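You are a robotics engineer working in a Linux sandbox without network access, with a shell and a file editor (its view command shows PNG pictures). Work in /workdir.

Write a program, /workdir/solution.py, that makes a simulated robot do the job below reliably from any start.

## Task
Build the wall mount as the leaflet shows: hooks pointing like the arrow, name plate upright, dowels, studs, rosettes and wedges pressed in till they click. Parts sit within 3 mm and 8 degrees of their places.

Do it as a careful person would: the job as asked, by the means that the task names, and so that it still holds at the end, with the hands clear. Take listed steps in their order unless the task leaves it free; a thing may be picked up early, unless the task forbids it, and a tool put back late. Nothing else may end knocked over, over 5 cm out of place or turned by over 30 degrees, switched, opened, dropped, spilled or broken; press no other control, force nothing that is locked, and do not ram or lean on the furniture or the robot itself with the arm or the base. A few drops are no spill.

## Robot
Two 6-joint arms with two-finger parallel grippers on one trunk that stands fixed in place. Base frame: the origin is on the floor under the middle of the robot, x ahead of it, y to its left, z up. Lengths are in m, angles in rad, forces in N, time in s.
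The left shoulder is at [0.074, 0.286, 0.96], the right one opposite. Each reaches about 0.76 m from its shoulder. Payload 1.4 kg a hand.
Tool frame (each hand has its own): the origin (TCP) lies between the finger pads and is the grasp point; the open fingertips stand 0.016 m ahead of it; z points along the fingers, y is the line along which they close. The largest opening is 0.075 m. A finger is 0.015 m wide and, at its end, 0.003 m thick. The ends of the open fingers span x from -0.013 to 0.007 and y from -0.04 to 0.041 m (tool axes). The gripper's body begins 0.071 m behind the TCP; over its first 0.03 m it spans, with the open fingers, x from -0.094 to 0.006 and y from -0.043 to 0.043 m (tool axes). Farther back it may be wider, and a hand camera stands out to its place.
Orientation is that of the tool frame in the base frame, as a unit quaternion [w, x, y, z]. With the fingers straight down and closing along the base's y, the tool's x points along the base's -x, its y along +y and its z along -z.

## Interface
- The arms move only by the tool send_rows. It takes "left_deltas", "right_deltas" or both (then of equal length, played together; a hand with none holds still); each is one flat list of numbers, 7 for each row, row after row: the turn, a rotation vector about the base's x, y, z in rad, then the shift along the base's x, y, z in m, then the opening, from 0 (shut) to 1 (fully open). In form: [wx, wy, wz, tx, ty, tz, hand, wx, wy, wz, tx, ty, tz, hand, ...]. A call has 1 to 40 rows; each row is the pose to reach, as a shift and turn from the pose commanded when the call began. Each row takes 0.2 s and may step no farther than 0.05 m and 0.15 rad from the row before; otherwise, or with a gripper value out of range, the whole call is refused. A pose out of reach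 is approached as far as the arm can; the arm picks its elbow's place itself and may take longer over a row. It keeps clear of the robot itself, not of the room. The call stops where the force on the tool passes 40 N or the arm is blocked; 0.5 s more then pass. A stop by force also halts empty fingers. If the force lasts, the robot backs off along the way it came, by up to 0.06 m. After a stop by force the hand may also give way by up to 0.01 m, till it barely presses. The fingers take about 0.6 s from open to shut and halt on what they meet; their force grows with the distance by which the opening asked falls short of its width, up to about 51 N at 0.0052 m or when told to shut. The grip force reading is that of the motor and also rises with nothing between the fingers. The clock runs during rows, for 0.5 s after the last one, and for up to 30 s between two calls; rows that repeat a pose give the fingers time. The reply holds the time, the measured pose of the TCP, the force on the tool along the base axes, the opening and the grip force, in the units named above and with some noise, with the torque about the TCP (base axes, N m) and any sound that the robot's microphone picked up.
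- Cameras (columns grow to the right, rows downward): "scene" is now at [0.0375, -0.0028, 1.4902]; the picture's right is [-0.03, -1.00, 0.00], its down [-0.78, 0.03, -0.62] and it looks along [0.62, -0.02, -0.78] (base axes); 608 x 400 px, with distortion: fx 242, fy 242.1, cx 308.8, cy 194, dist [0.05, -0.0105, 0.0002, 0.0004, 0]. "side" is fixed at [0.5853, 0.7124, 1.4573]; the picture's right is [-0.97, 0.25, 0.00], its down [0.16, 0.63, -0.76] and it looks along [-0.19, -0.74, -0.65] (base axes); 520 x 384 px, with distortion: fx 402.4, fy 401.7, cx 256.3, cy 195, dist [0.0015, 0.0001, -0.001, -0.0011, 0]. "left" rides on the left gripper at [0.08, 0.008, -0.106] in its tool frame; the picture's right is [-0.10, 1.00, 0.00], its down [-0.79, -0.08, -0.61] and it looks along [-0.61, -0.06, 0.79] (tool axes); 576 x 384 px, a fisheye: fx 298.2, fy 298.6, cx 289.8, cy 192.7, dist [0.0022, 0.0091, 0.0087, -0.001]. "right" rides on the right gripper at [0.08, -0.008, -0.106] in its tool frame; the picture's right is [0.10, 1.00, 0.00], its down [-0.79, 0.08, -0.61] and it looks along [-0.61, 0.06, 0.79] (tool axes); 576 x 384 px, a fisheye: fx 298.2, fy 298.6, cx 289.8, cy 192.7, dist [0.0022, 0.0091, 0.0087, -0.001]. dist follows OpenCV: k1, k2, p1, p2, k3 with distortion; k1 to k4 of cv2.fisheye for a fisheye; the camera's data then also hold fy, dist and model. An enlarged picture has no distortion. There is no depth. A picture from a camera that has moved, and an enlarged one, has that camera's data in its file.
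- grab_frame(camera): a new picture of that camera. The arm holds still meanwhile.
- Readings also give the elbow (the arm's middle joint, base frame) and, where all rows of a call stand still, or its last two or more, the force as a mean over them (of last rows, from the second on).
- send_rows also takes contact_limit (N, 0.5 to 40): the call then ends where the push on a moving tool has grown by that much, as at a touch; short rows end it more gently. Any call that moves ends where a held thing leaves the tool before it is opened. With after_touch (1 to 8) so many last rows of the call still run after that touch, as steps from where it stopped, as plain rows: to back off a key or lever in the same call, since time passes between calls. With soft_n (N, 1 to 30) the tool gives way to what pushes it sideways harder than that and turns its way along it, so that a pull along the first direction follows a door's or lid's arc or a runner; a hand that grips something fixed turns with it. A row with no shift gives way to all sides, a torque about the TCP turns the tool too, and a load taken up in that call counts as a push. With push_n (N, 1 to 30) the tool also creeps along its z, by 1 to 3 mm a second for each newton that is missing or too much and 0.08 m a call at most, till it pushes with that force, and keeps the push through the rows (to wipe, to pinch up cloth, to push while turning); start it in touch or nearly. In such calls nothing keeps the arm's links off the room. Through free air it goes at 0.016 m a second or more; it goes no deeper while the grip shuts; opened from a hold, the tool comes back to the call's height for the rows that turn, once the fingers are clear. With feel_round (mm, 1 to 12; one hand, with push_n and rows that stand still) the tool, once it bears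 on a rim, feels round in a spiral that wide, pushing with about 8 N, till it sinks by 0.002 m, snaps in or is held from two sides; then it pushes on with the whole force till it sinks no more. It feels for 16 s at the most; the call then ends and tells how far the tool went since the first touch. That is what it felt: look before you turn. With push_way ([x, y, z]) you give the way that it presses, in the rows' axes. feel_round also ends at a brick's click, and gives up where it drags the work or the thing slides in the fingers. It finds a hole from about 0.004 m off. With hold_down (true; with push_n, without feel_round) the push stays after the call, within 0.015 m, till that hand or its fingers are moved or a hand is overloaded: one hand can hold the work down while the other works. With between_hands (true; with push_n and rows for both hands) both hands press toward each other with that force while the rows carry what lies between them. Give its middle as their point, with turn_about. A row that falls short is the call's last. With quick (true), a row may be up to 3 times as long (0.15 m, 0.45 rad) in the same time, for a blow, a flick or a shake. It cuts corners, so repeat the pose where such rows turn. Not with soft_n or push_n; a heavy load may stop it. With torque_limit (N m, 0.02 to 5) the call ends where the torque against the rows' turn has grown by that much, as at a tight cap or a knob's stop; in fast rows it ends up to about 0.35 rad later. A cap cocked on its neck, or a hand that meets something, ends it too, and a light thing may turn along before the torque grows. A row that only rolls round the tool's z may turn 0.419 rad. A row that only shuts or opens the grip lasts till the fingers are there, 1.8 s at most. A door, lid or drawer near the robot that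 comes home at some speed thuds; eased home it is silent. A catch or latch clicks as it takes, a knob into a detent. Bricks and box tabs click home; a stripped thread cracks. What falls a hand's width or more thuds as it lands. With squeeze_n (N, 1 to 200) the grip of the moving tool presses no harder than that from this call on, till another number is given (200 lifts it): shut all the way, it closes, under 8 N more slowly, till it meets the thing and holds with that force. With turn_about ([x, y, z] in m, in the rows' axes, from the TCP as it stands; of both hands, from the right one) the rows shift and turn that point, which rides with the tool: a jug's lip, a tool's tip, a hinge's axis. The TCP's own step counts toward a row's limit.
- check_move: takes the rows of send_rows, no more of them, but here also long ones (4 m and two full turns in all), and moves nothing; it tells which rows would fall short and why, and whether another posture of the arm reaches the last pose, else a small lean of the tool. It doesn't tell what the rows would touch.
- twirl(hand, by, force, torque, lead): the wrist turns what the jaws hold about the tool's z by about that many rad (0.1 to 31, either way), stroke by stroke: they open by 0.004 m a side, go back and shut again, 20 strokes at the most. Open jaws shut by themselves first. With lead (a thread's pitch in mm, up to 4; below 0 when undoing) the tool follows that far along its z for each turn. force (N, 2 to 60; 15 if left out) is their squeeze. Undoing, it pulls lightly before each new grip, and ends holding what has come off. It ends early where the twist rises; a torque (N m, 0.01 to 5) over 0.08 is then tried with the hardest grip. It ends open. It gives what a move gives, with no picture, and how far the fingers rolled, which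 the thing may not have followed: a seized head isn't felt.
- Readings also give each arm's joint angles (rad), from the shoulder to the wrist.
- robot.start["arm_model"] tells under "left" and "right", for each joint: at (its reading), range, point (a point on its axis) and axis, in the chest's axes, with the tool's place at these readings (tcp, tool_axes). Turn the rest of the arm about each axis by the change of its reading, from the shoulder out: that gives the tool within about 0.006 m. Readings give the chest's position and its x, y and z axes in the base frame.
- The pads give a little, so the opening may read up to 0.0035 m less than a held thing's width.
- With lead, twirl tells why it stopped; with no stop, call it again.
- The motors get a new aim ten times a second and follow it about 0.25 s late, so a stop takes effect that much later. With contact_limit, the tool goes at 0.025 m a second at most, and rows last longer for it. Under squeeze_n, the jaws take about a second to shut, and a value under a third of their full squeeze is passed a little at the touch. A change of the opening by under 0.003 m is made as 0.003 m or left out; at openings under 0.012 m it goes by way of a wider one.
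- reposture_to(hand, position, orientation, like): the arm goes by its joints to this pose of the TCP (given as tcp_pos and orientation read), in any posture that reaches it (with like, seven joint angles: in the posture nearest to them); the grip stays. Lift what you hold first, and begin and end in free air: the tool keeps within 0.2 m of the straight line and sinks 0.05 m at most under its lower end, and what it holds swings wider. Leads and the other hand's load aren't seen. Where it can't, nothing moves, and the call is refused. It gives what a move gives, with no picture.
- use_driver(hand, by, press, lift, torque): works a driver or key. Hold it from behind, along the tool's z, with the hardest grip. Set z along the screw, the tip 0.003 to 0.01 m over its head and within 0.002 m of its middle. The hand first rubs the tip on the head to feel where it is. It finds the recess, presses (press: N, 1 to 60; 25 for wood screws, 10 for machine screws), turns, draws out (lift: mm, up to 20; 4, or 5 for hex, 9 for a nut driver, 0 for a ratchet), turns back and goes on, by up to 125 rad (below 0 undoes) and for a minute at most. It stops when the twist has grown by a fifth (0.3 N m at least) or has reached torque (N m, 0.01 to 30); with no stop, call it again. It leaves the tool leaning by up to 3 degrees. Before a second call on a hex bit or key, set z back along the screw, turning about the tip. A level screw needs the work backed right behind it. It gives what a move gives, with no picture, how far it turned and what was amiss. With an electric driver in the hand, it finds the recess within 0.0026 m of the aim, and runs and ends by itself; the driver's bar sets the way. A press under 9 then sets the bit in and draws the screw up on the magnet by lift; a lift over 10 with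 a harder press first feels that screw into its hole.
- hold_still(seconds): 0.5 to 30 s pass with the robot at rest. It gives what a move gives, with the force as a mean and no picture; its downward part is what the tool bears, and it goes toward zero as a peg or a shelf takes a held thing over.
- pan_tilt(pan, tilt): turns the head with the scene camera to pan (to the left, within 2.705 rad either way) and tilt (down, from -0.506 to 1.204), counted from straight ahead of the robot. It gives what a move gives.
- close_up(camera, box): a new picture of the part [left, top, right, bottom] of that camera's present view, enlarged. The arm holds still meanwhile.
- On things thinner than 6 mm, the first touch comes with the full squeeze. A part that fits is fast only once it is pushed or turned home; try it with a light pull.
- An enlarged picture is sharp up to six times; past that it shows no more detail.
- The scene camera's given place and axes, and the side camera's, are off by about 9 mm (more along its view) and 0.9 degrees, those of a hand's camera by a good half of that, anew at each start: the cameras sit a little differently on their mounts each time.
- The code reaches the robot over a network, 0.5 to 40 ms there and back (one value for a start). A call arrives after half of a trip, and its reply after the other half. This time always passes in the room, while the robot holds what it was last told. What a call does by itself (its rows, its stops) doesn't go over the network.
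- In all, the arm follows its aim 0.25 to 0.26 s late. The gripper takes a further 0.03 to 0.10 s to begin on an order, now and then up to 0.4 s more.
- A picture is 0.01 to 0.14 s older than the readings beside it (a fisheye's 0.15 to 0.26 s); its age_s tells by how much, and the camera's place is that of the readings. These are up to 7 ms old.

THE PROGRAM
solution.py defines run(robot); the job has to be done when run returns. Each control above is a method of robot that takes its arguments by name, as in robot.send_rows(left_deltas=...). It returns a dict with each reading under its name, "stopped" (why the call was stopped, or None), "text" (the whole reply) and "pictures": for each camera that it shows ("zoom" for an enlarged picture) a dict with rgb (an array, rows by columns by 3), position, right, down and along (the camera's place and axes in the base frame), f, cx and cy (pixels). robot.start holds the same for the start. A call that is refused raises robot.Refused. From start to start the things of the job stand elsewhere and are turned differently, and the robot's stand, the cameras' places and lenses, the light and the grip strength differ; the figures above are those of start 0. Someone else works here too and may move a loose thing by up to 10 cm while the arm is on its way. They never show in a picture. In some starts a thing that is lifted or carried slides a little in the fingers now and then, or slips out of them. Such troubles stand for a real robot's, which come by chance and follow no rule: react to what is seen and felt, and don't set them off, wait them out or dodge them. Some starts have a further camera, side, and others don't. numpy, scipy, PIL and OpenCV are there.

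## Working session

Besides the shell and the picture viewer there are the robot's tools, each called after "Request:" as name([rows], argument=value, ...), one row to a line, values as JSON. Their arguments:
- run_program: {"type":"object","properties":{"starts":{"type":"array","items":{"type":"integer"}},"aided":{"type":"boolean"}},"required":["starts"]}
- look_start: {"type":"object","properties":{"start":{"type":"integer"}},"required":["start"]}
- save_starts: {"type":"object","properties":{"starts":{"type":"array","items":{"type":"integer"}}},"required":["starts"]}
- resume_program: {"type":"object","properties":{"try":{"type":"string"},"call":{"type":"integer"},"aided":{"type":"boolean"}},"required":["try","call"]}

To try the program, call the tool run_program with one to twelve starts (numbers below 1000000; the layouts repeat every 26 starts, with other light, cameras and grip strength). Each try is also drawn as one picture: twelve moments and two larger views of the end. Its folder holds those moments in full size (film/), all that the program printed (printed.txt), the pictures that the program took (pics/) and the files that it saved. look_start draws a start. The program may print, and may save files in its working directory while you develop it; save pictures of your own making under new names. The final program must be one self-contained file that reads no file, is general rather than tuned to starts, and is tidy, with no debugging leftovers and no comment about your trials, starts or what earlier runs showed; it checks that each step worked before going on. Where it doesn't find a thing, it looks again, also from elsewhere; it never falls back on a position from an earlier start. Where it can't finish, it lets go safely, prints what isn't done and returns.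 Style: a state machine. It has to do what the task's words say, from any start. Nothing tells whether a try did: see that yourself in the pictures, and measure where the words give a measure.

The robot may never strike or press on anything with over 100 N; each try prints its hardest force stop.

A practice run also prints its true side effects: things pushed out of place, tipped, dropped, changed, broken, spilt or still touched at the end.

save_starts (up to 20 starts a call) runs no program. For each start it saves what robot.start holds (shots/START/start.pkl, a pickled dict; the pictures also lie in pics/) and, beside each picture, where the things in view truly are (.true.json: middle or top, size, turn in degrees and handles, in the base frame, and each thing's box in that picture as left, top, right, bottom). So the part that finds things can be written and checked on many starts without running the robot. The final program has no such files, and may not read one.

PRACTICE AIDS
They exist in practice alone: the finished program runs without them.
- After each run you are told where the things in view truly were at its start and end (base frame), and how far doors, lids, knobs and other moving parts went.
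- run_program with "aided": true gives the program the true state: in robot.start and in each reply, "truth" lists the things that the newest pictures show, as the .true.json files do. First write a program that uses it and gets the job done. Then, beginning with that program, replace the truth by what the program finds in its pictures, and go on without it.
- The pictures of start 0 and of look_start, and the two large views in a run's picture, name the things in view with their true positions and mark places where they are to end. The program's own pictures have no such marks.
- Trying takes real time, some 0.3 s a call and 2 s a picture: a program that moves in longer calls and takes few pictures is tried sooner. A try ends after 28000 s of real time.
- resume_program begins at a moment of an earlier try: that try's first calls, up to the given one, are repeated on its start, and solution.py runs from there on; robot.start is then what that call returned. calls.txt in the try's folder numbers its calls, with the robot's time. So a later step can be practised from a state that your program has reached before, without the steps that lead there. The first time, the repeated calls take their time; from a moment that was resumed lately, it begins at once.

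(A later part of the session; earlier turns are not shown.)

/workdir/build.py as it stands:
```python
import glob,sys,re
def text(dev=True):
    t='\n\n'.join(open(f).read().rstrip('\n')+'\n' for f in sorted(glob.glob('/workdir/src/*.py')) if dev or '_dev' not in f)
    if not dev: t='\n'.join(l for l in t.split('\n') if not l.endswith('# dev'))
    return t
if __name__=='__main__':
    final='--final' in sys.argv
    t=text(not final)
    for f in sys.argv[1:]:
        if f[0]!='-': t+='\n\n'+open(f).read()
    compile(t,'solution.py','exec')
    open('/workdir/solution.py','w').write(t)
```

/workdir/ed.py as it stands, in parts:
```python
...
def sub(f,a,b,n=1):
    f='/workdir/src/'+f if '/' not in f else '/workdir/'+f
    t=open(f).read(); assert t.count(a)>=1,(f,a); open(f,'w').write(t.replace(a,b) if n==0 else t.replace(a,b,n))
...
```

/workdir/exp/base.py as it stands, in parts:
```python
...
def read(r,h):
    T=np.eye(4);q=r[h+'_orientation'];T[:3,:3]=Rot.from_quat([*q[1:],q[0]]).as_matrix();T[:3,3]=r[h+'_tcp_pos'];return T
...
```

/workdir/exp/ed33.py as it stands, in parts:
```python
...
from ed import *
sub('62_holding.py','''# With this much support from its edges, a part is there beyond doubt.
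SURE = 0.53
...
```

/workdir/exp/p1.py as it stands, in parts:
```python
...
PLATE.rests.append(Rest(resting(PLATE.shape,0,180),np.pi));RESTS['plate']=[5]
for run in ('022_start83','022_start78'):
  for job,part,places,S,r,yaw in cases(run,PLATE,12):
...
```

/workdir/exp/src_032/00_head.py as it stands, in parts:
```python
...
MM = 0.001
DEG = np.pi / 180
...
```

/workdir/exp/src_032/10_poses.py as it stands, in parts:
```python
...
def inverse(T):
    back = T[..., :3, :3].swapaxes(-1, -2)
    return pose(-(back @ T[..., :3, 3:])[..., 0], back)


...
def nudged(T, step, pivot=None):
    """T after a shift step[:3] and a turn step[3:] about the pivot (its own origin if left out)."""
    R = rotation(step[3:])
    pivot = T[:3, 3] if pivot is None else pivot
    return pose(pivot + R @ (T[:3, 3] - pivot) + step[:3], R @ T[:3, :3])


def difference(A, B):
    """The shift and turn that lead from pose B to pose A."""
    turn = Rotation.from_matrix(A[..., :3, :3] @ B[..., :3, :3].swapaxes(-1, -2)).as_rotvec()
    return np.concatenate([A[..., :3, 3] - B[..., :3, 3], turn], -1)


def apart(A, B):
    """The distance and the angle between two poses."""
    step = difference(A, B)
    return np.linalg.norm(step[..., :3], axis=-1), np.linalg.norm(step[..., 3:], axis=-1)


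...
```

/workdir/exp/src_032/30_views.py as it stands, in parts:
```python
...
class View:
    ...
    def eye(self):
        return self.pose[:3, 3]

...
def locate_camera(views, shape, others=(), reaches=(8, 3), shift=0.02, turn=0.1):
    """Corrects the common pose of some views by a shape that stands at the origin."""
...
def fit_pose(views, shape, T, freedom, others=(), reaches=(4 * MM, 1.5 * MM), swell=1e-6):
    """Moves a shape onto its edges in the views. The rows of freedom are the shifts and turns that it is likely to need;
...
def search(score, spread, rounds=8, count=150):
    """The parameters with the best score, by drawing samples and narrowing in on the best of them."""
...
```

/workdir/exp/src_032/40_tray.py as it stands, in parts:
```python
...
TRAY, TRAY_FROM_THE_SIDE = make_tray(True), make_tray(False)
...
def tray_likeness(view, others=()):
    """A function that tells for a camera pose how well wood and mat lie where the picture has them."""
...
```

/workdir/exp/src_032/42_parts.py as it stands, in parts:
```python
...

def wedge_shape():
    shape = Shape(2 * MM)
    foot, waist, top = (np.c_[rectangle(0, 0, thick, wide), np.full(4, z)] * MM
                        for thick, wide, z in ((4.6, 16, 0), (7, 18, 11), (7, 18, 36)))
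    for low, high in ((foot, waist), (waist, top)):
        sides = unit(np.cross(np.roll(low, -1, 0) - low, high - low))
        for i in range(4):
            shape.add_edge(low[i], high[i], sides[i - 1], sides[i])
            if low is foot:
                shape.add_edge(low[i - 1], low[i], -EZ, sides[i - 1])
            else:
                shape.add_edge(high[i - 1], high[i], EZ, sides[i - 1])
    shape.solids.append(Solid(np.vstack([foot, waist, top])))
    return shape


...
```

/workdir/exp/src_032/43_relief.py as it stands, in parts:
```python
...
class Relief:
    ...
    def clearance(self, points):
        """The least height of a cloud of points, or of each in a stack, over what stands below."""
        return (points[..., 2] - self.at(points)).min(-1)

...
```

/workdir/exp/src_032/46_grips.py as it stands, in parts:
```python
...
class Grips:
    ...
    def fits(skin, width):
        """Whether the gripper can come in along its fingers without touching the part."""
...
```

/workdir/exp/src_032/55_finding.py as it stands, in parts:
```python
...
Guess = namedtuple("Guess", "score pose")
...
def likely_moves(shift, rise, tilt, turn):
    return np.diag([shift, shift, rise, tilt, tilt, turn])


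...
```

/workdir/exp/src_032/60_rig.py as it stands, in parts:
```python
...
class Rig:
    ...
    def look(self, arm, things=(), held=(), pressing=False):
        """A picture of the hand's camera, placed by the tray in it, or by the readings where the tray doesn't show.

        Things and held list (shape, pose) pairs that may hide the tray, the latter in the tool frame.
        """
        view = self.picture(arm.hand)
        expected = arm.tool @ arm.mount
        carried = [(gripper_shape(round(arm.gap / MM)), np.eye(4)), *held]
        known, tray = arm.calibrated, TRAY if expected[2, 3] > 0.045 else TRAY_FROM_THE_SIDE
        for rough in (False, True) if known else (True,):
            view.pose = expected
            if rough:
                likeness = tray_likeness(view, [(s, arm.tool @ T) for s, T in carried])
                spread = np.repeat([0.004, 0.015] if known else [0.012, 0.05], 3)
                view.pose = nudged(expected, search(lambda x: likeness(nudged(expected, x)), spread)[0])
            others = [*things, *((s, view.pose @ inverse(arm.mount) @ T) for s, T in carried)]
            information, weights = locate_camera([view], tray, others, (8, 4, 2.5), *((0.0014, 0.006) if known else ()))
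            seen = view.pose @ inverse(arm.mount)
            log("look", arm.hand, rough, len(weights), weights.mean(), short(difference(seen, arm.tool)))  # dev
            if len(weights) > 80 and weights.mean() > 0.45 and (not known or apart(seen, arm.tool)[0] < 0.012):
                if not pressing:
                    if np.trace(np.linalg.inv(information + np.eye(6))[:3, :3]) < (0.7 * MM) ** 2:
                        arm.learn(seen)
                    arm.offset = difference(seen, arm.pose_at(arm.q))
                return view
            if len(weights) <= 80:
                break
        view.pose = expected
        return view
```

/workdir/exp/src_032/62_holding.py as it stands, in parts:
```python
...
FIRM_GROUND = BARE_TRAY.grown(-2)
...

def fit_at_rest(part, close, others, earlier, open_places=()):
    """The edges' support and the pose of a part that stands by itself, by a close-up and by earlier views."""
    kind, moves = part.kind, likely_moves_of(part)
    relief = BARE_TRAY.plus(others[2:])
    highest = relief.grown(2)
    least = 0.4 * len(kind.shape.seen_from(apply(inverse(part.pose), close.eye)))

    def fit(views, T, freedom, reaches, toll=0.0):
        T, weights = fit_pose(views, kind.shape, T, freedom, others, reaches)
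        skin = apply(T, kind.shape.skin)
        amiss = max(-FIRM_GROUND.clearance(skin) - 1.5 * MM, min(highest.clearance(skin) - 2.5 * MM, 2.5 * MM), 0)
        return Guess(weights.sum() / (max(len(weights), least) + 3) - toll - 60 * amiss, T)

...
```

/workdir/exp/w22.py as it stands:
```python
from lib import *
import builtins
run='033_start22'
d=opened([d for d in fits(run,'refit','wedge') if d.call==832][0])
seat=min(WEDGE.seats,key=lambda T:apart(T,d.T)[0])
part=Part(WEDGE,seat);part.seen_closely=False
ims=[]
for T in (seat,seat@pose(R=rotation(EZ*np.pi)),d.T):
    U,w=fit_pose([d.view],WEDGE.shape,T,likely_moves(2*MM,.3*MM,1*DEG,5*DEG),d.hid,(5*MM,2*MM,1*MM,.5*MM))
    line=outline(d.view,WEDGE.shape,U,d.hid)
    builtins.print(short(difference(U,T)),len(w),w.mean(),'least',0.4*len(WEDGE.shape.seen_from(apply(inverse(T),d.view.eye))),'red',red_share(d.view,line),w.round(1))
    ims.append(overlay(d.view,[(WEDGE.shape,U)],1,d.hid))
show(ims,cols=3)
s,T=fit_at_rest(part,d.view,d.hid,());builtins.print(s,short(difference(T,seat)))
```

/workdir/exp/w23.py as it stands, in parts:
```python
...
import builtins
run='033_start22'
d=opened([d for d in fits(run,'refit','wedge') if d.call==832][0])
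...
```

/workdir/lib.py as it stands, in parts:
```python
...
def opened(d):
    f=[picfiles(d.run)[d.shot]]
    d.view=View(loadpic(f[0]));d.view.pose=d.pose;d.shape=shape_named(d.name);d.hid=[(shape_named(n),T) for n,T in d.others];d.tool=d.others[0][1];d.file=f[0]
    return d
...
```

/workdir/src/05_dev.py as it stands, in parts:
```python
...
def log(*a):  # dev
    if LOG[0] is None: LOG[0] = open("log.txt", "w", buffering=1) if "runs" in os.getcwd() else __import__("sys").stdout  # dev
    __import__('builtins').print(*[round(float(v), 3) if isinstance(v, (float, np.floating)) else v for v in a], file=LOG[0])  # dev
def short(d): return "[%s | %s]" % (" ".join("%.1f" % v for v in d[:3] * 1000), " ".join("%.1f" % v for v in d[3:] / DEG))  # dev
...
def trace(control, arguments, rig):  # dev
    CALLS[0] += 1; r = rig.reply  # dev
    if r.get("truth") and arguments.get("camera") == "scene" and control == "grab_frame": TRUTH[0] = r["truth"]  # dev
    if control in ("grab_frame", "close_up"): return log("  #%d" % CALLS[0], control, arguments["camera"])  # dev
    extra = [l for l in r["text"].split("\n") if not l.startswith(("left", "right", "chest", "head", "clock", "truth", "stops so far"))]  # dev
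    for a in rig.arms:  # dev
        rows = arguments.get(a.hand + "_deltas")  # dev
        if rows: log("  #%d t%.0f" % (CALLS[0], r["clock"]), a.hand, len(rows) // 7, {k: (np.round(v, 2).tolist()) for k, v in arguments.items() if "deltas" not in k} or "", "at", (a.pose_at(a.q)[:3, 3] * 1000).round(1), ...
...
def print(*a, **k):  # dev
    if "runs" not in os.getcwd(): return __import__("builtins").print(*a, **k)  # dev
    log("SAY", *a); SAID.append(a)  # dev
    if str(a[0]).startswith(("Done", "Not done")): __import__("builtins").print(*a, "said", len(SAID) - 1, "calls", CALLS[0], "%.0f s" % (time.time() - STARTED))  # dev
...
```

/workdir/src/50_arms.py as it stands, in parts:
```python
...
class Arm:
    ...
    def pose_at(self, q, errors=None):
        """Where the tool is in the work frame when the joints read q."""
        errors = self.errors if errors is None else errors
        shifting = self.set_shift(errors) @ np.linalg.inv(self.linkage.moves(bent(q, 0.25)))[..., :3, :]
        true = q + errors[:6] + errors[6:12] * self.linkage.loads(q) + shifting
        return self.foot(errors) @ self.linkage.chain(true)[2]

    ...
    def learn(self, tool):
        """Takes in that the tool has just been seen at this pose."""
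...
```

View /workdir/v/a.png

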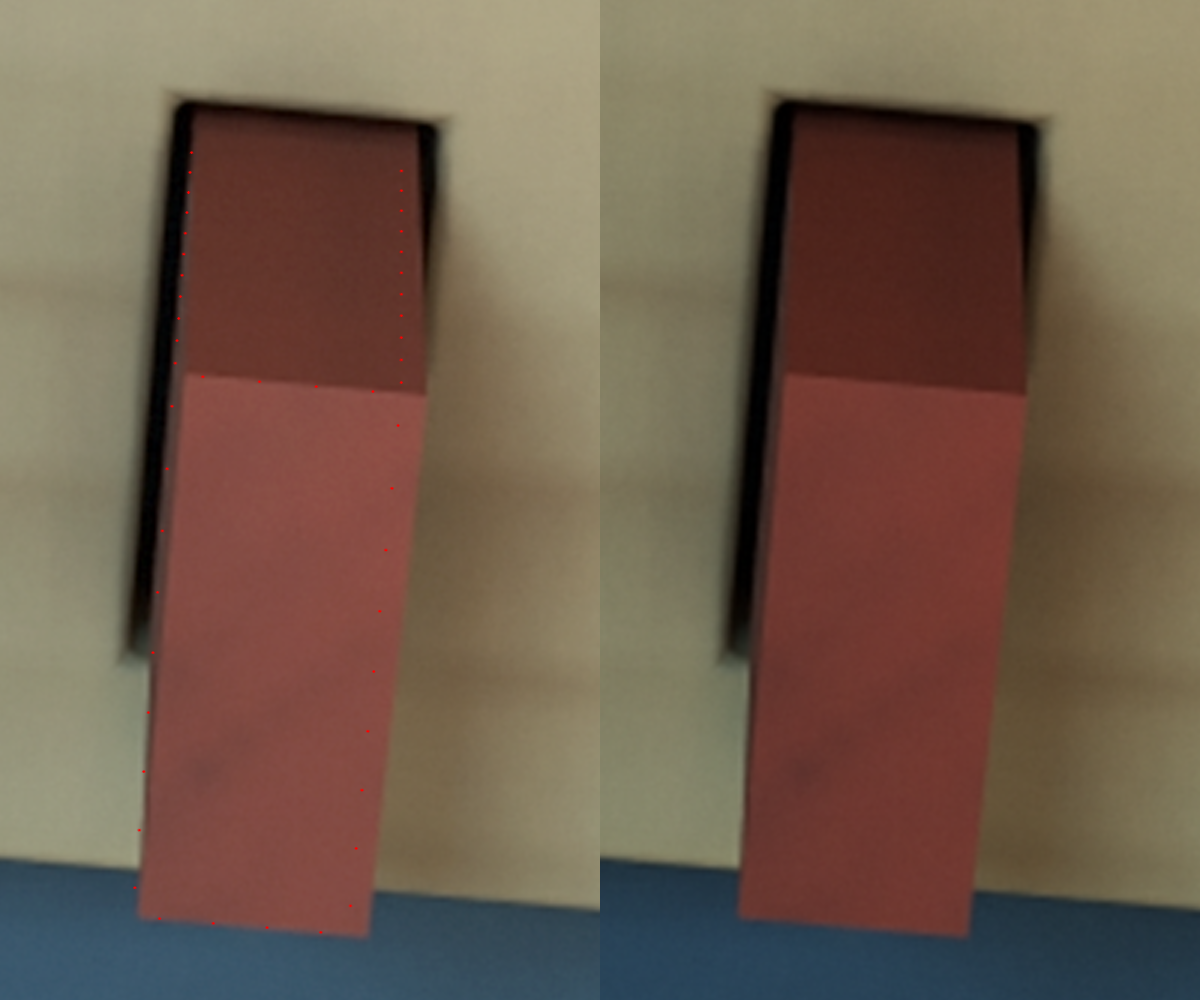

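```bash
cd /workdir; sed -n 21,42p src/42_parts.py; grep -n -B1 -A12 "WEDGE" src/46_grips.py | head -90; grep -n "WEDGE" src/40_tray.py; cat > exp/w24.py <<'EOF'
from lib import *
import builtins
def wshape(tt,tw,wt,ww,zw,h,tf=4.6,wf=16):
    src=open('/workdir/src/42_parts.py').read()
    a=src.index('def wedge_shape');b=src.index('\n\n\n',a)
    code=src[a:b].replace('((4.6, 16, 0), (7, 18, 11), (7, 18, 36))',repr(((tf,wf,0),(tw,ww,zw),(tt,wt,h))))
    g=dict(globals());exec(code,g);return g['wedge_shape']()
D=[]
for run in ('033_start22','033_start24','033_start20','022_start78','022_start92','021_start63'):
    F=fits(run,'refit','wedge');F=[d for d in F if d.T[2,3]<.003 or d.T[2,3]>.02 and abs(d.T[2,2])>.99]
    D+=[opened(d) for d in F[::2][:7]]
    D+=[opened(d) for d in fits(run,'held','wedge')[::5][:4]]
builtins.print(len(D))
def score(p):
    s=wshape(*p);out=[]
    for d in D:
        U,w=fit_pose([d.view],s,d.T,likely_moves(1*MM,.5*MM,1*DEG,2*DEG),d.hid,(1*MM,.5*MM,.35*MM,.25*MM))
        out.append((w.mean() if len(w) else 0,(U-d.T)[2,3]/MM,U[2,3]/MM if U[2,3]<.003 else np.nan))
    return np.nanmean(out,0)
for p in [(7,7,18,18,11,36),(7.3,7,18,18,11,36),(7.5,7,18,18,11,36),(7.7,7,18,18,11,36),(7.3,7.3,18,18,11,36),(7.5,7.5,18,18,11,36),(7.7,7.7,18,18,11,36),(7.5,7.5,18,18,12,36),(7.5,7.5,18,18,11,36.4),(7.5,7.5,18.2,18.2,11,36)]:
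    builtins.print(p,score(p),flush=True)
EOF
timeout 550 ./py exp/w24.py
```

```text
def wedge_shape():
    shape = Shape(2 * MM)
    foot, waist, top = (np.c_[rectangle(0, 0, thick, wide), np.full(4, z)] * MM
                        for thick, wide, z in ((4.6, 16, 0), (7, 18, 11), (7, 18, 36)))
    for low, high in ((foot, waist), (waist, top)):
        sides = unit(np.cross(np.roll(low, -1, 0) - low, high - low))
        for i in range(4):
            shape.add_edge(low[i], high[i], sides[i - 1], sides[i])
            if low is foot:
                shape.add_edge(low[i - 1], low[i], -EZ, sides[i - 1])
            else:
                shape.add_edge(high[i - 1], high[i], EZ, sides[i - 1])
    shape.solids.append(Solid(np.vstack([foot, waist, top])))
    return shape


def batten_shape():
    shape = Shape(3 * MM)
    shape.add_prism(rectangle(0, 0, 0.1856, 0.04), 0, 14 * MM)
    for side in (-1, 1):
        shape.add_hole(side * 0.079, 0, 14 * MM, 13.6 * MM)
        shape.add_slot(rectangle(side * 0.041, 0, 32.6 * MM, 20.4 * MM), 14 * MM)
69-        (way * EX, 40, ((8, -9.5, 58), (8, 9.5, 62)), [(8, 0, 58)]))],
70:    WEDGE: [(EY, 18, ((-3.5, 0, 11), (3.5, 0, 36)),
71-             [(0, 0, 22), (0, 0, 31), (-1.5, 0, 33), (-3, 0, 33), (2.5, 0, 31), (-2.5, 0, 20), (2.5, 0, 20)]),
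72-            (EX, 7, ((0, -9, 11), (0, 9, 36)), along_z(22, 30)), *end_on(36, 2, 8, (-1.5, -3))]}
73-
74-
75-@functools.lru_cache(maxsize=None)
76-def grips_of(kind):
77-    return Grips(kind, PINCHES[kind])
78-
79-
80-def also_askew(grips):
81-    """These grips, and the same with the fingers leaning to either side: the pads then hold a flat part by two edges."""
82-    turns = [nudged(np.eye(4), np.r_[0, 0, 0, EX * angle * DEG], EZ * 0.012) for angle in (0, -12, 12)]
--
112-    level = unit(T[:3, np.abs(T[2, :3]).argmin()] * (1, 1, 0))
113:    axes = [EZ, level, np.cross(EZ, level)] if kind in (STUD, ROSETTE, HOOK, WEDGE) else []
114-    return [nudged(T, np.r_[0, 0, 0, axis * np.pi], apply(T, kind.shape.middle)) for axis in axes]
115-
116-
117-class Place:
118-    """Where a part belongs: its pose there, how far it slides in from above, and whether it clicks.
119-
120-    Its guides are the place of the part through which it goes, and then that of the part along which it slides.
121-    """
122-
123-    def __init__(self, kind, x, y, z, travel, clicks=False, guides=()):
124-        self.kind, self.pose, self.travel, self.clicks, self.guides = kind, flat_pose(x, y, z), travel, clicks, guides
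125-
--
127-        """The pose at that height over the one in which the part begins to enter; in a slot, that is farther back."""
128:        behind = {HOOK: 1.5 * MM, WEDGE: 0.7 * MM + max(height - 3 * MM, 0) / 2}.get(self.kind, 0)
129-        return shifted(self.pose, (-behind, 0, self.travel + height))
130-
131-    @property
132-    def last_rim(self):
133-        """The part's height below which it has passed the mouths of all its holes."""
134-        return BOARD if self.kind is STUD else self.pose[2, 3] + self.travel
135-
136-    def nearest(self, T):
137-        """Of the poses that fill the same space as T, the one that is turned most like this place."""
138-        poses = alike(self.kind, T)
139-        best = poses[apart(poses, self.pose)[1].argmin()]
140-        return best @ flat_pose(0, 0, 0, -yaw_of(best)) if is_round(self.kind) else best
--
165-          [Place(ROSETTE, x, y, 8 * MM, 11 * MM, True) for x, y in ROSETTE_HOLES], HOOK_PLACES[:2], HOOK_PLACES[2:],
166:          [Place(WEDGE, x - 12.5 * MM, y, BOARD, 14 * MM, True, [BATTEN_PLACES[y], hook])
167-           for (x, y), hook in zip(SLOTS, HOOK_PLACES)]]
168-PLACES = [place for stage in STAGES for place in stage]
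15:WEDGE_RACK = [(-0.145 + 0.07 * k, -0.378) for k in range(4)]
44:    block(-0.04, WEDGE_RACK[0][1], 234.6, 35.3, 14)
48:                    for x, y in WEDGE_RACK]
46
(7, 7, 18, 18, 11, 36) [0.7342 0.2825 0.8889]
(7.3, 7, 18, 18, 11, 36) [0.7524 0.1906 0.7808]
(7.5, 7, 18, 18, 11, 36) [0.7393 0.1067 0.6705]
(7.7, 7, 18, 18, 11, 36) [0.6926 0.0532 0.5897]
(7.3, 7.3, 18, 18, 11, 36) [0.756  0.1693 0.756 ]
(7.5, 7.5, 18, 18, 11, 36) [0.7472 0.0659 0.6243]
(7.7, 7.7, 18, 18, 11, 36) [ 0.6931 -0.0118  0.5163]
(7.5, 7.5, 18, 18, 12, 36) [0.719  0.0881 0.6411]
(7.5, 7.5, 18, 18, 11, 36.4) [ 0.7242 -0.1788  0.307 ]
(7.5, 7.5, 18.2, 18.2, 11, 36) [ 0.7177 -0.4566 -0.0959]
```

```bash
cd /workdir; sed -i 's/^for p in \[.*/for p in [(7.35,7.35,18,18,11,36),(7.35,7.35,18.1,18.1,11,36),(7.4,7.2,18.05,18.05,11,36),(7.35,7.35,18.05,18.05,11,36.1),(7.35,7.35,18.05,18.05,10,36),(7.35,7.35,18.05,18.05,11,36,4.9,16),(7.35,7.35,18.05,18.05,11,36,4.6,16.3),(7.35,7.35,18.05,18.05,11,36,4.3,16)]:/' exp/w24.py; cat >> exp/w24.py <<'EOF'
for t in (7,7.2,7.4,7.6):
    s=wshape(t,t,18.05,18.05,11,36);out={}
    for d in D:
        U,w=fit_pose([d.view],s,d.T,likely_moves(1*MM,.5*MM,1*DEG,2*DEG),d.hid,(1*MM,.5*MM,.35*MM,.25*MM))
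        out.setdefault((d.run[-2:],d.tag),[]).append(w.mean())
    builtins.print(t,{k:round(float(np.mean(v)),2) for k,v in out.items()})
EOF
timeout 550 ./py exp/w24.py; sed -n 40,52p src/40_tray.py
```

```text
46
(7.35, 7.35, 18, 18, 11, 36) [0.7598 0.1534 0.7358]
(7.35, 7.35, 18.1, 18.1, 11, 36) [ 0.7638 -0.1225  0.3624]
(7.4, 7.2, 18.05, 18.05, 11, 36) [0.7705 0.0047 0.5371]
(7.35, 7.35, 18.05, 18.05, 11, 36.1) [ 0.7642 -0.0705  0.4674]
(7.35, 7.35, 18.05, 18.05, 10, 36) [ 0.7501 -0.0002  0.5355]
(7.35, 7.35, 18.05, 18.05, 11, 36, 4.9, 16) [0.7664 0.0134 0.5521]
(7.35, 7.35, 18.05, 18.05, 11, 36, 4.6, 16.3) [0.7438 0.0019 0.5404]
(7.35, 7.35, 18.05, 18.05, 11, 36, 4.3, 16) [0.7656 0.0134 0.5414]
7 {('22', 'refit'): 0.75, ('22', 'held'): 0.57, ('24', 'refit'): 0.9, ('24', 'held'): 0.77, ('20', 'refit'): 0.77, ('20', 'held'): 0.66, ('78', 'refit'): 0.88, ('78', 'held'): 0.64, ('92', 'refit'): 0.79, ('92', 'held'): 0.57, ('63', 'refit'): 0.79, ('63', 'held'): 0.56}
7.2 {('22', 'refit'): 0.77, ('22', 'held'): 0.55, ('24', 'refit'): 0.93, ('24', 'held'): 0.77, ('20', 'refit'): 0.8, ('20', 'held'): 0.69, ('78', 'refit'): 0.92, ('78', 'held'): 0.65, ('92', 'refit'): 0.79, ('92', 'held'): 0.58, ('63', 'refit'): 0.82, ('63', 'held'): 0.56}
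7.4 {('22', 'refit'): 0.79, ('22', 'held'): 0.54, ('24', 'refit'): 0.92, ('24', 'held'): 0.77, ('20', 'refit'): 0.83, ('20', 'held'): 0.74, ('78', 'refit'): 0.92, ('78', 'held'): 0.65, ('92', 'refit'): 0.82, ('92', 'held'): 0.6, ('63', 'refit'): 0.82, ('63', 'held'): 0.59}
7.6 {('22', 'refit'): 0.75, ('22', 'held'): 0.49, ('24', 'refit'): 0.88, ('24', 'held'): 0.76, ('20', 'refit'): 0.8, ('20', 'held'): 0.7, ('78', 'refit'): 0.88, ('78', 'held'): 0.64, ('92', 'refit'): 0.78, ('92', 'held'): 0.59, ('63', 'refit'): 0.79, ('63', 'held'): 0.56}
            tray.add_hole(x, y, height * MM, diameter * MM)
    for x, y in HOOK_FRAMES:
        tray.add_frame(rectangle(x, y, 41.6 * MM, 36.6 * MM), rectangle(x, y, 26.4 * MM, 21.5 * MM), 12 * MM)
    block(-0.04, DOWEL_RACK[0][1], 239.7, 29.7, 14)
    block(-0.04, WEDGE_RACK[0][1], 234.6, 35.3, 14)
    for x, y in DOWEL_RACK:
        tray.add_hole(x, y, 14 * MM, 13.85 * MM)
    tray.mouths += [box_corners(x + np.array([-4.4, 4.4]) * MM, y + np.array([-9.8, 9.8]) * MM, [14 * MM])
                    for x, y in WEDGE_RACK]
    return tray


TRAY, TRAY_FROM_THE_SIDE = make_tray(True), make_tray(False)
```

```bash
cd /workdir; cat > exp/looks.py <<'EOF'
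import glob,re,numpy as np
R=[]
for f in sorted(glob.glob('/workdir/runs/02[12]_*/log.txt')+glob.glob('/workdir/runs/03[23]_*/log.txt')):
    for n,l in enumerate(open(f)):
        m=re.match(r'look (\w+) (True|False) (\d+) ([\d.nan]+) \[(.*) \| (.*)\]',l)
        if m: R.append((f.split('/')[-2],n,m[2]=='True',int(m[3]),float(m[4]),np.linalg.norm([float(v) for v in m[5].split()])))
T=[r for r in R if not r[2]]
s=np.array([r[4] for r in T]);n=np.array([r[3] for r in T]);d=np.array([r[5] for r in T])
print(len(T),'few',(n<=80).mean())
for lo,hi in ((0,.45),(.45,.5),(.5,.55),(.55,.6),(.6,.65),(.65,.7),(.7,.8),(.8,1.1)):
    k=(s>=lo)&(s<hi)&(n>80);print(lo,hi,k.sum(),'far>3:',(d[k]>3).sum(),'far>5:',(d[k]>5).sum(),'max %.1f'%d[k].max(initial=0))
for i,r in enumerate(R):
    if r[2] and not R[i-1][2] and R[i-1][1]==r[1]-1: print(R[i-1][:1],R[i-1][3:],'->',r[3:])
EOF
python3 exp/looks.py | cut -c1-150 | head -60; grep -n -A32 "^def locate_camera" src/30_views.py
```

```text
6541 few 0.009325791163430668
0 0.45 17 far>3: 1 far>5: 0 max 4.6
0.45 0.5 29 far>3: 1 far>5: 1 max 6.4
0.5 0.55 78 far>3: 1 far>5: 0 max 4.3
0.55 0.6 94 far>3: 1 far>5: 1 max 6.4
0.6 0.65 120 far>3: 2 far>5: 1 max 7.5
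0.65 0.7 302 far>3: 1 far>5: 0 max 3.4
0.7 0.8 1879 far>3: 21 far>5: 0 max 3.7
0.8 1.1 3961 far>3: 30 far>5: 0 max 4.3
('021_start65',) (169, 0.328, np.float64(0.6164414002968976)) -> (168, 0.333, np.float64(0.6324555320336759))
('021_start65',) (167, 0.337, np.float64(0.9899494936611666)) -> (172, 0.344, np.float64(0.5385164807134504))
('021_start65',) (166, 0.426, np.float64(2.1563858652847827)) -> (168, 0.417, np.float64(2.0976176963403033))
('021_start65',) (349, 0.391, np.float64(1.1874342087037917)) -> (349, 0.391, np.float64(1.1874342087037917))
('021_start65',) (557, 0.447, np.float64(0.6403124237432849)) -> (554, 0.444, np.float64(0.7211102550927979))
('021_start65',) (553, 0.416, np.float64(1.3964240043768943)) -> (552, 0.414, np.float64(1.4317821063276353))
('021_start68',) (291, 0.319, np.float64(0.7348469228349535)) -> (299, 0.318, np.float64(0.7348469228349535))
('021_start70',) (300, 0.434, np.float64(0.6164414002968976)) -> (301, 0.434, np.float64(0.5385164807134504))
('022_start87',) (173, 0.436, np.float64(1.6401219466856725)) -> (70, 0.003, np.float64(12.9406336784564))
('032_start105',) (388, 0.448, np.float64(2.451530134426253)) -> (378, 0.447, np.float64(2.4779023386727737))
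('032_start105',) (81, 0.437, np.float64(2.202271554554524)) -> (82, 0.339, np.float64(2.588435821108957))
('032_start109',) (303, 0.448, np.float64(0.17320508075688776)) -> (366, 0.101, np.float64(9.848350115628504))
('032_start109',) (304, 0.388, np.float64(0.14142135623730953)) -> (302, 0.398, np.float64(0.223606797749979))
('032_start109',) (167, 0.448, np.float64(1.0770329614269007)) -> (70, 0.024, np.float64(10.262553288533999))
('032_start109',) (123, 0.446, np.float64(0.3)) -> (69, 0.045, np.float64(11.079711187571633))
('033_start25',) (343, 0.428, np.float64(4.570557952810575)) -> (350, 0.836, np.float64(7.814089838234522))
('033_start25',) (267, 0.441, np.float64(0.787400787401181)) -> (269, 0.43, np.float64(2.1283796653792764))
175:def locate_camera(views, shape, others=(), reaches=(8, 3), shift=0.02, turn=0.1):
176-    """Corrects the common pose of some views by a shape that stands at the origin."""
177-    start = views[0].pose
178-    prior = np.repeat([shift, turn], 3)
179-    x = np.zeros(6)
180-    for reach in reaches:
181-        lines = [outline(view, shape, np.eye(4), others, 1.5 * MM) for view in views]
182-        if min(len(line.points) for line in lines) < 8:
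183-            return np.zeros((6, 6)), np.zeros(1)
184-        matches = [EdgeMatch(view, line, reach) for view, line in zip(views, lines)]
185-        x, information, weights = fit_edges(
186-            matches, lambda m, step: m.view.project(m.line.points, nudged(start, step)), prior,
187-            np.geomspace(0.8, max(0.9 / reach, 0.25), 6), x)
188-        for view in views:
189-            view.pose = nudged(start, x)
190-    return information, weights
191-
192-
193-def fit_pose(views, shape, T, freedom, others=(), reaches=(4 * MM, 1.5 * MM), swell=1e-6):
194-    """Moves a shape onto its edges in the views. The rows of freedom are the shifts and turns that it is likely to need;
195-    swell is how much larger or smaller it may seem all round. Returns the pose and the edges' support."""
196-    x, weights = np.zeros(len(freedom) + 1), np.zeros(1)
197-    pivot = apply(T, shape.middle)
198-
199-    def locate(match, step):
200-        points = apply(nudged(T, step[1:] @ freedom, pivot) @ back, match.line.points)
201-        return match.view.project(points + match.line.out * match.line.contour[:, None] * step[0] * swell)
202-
203-    for reach in reaches:
204-        now = nudged(T, x[1:] @ freedom, pivot)
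205-        pixels = [max(2.0, reach * view.scale_at(pivot)) for view in views]
206-        lines = [outline(view, shape, now, others) for view in views]
207-        matches = [EdgeMatch(view, line, p) for view, line, p in zip(views, lines, pixels) if len(line.points) >= 8]
```

```bash
cd /workdir; python3 - <<'EOF'
import sys; sys.path.insert(0,'/workdir')
from ed import *
s=open('/workdir/src/60_rig.py').read()
a=s.index('        known, tray = arm.calibrated, TRAY if')
s=s[:a]+'''        known, tray = arm.calibrated, TRAY if expected[2, 3] > 0.045 else TRAY_FROM_THE_SIDE
        best, sharp = Guess(0.45, expected), False
        for rough in (False, True) if known else (True,):
            view.pose = expected
            if rough:
                likeness = tray_likeness(view, [(s, arm.tool @ T) for s, T in carried])
                spread = np.repeat([0.004, 0.015] if known else [0.012, 0.05], 3)
                view.pose = nudged(expected, search(lambda x: likeness(nudged(expected, x)), spread)[0])
            others = [*things, *((s, view.pose @ inverse(arm.mount) @ T) for s, T in carried)]
            information, weights = locate_camera([view], tray, others, (8, 4, 2.5), *((0.0014, 0.006) if known else ()))
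            support, off = weights.mean(), apart(view.pose @ inverse(arm.mount), arm.tool)[0]
            log("look", arm.hand, rough, len(weights), support, short(difference(view.pose @ inverse(arm.mount), arm.tool)))  # dev
            if len(weights) <= 80:
                break
            if support > best.score and (not known or off < (0.025 if support > 0.7 else 0.012)):
                best = Guess(support, view.pose)
                sharp = np.trace(np.linalg.inv(information + np.eye(6))[:3, :3]) < (0.7 * MM) ** 2
                if support > 0.66 or off < 3 * MM:
                    break
        view.pose = best.pose
        if best.pose is not expected and not pressing:
            seen = view.pose @ inverse(arm.mount)
            if sharp:
                arm.learn(seen)
            arm.offset = difference(seen, arm.pose_at(arm.q))
        return view
'''
open('/workdir/src/60_rig.py','w').write(s)
sub('42_parts.py','((4.6, 16, 0), (7, 18, 11), (7, 18, 36))','((4.6, 16, 0), (7.2, 18.08, 11), (7.4, 18.08, 36))')
sub('62_holding.py','''def fit_at_rest(part''','''def over_seat(kind, T):
    """How far an upright part is over a seat into which it would fall."""
    offsets = [(T - seat)[:3, 3] for seat in kind.seats if T[2, 2] > 0.97]
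    return max((z for x, y, z in offsets if np.hypot(x, y) < 4 * MM), default=0)


def fit_at_rest(part''')
sub('62_holding.py','''        amiss = max(-FIRM_GROUND.clearance(skin) - 1.5 * MM, min(highest.clearance(skin) - 2.5 * MM, 2.5 * MM), 0)
''','''        afloat = max(highest.clearance(skin), over_seat(kind, T))
        amiss = max(-FIRM_GROUND.clearance(skin) - 1.5 * MM, min(afloat - 2.5 * MM, 2.5 * MM), 0)
''')
EOF
grep -n "Guess = " src/*.py; timeout 300 ./py exp/w22.py | tail -1; python3 build.py; timeout 200 ./py exp/smoke.py 012_start19 29 | tail -5
```

```text
src/55_finding.py:14:Guess = namedtuple("Guess", "score pose")
0.6197218007567113 [-0.2 -0.0 0.1 | 0.2 0.4 -0.2]
    rosette [-1.0, -1.0]
    dowel [-1.0, -1.0]
== SURVEY dowel 42 s, cpu 42, 434 MB
  #54 t0 left 34  at [-332.   437.1  298.1] F [0, 0, 0] gap 26.0/0 
     lag [0.0 0.0 0.0 | -0.0 0.0 0.0]
```

```bash
cd /workdir; ls *.txt *.off 2>/dev/null; python3 build.py; cp solution.py exp/sol_035.py; rm -rf exp/src_035; cp -r src exp/src_035; grep -c "" solution.py; tail -3 solution.py
```

```text
inject.off
limit.off
noinspect.off
3174

def run(robot):
    Job(robot).run()
```

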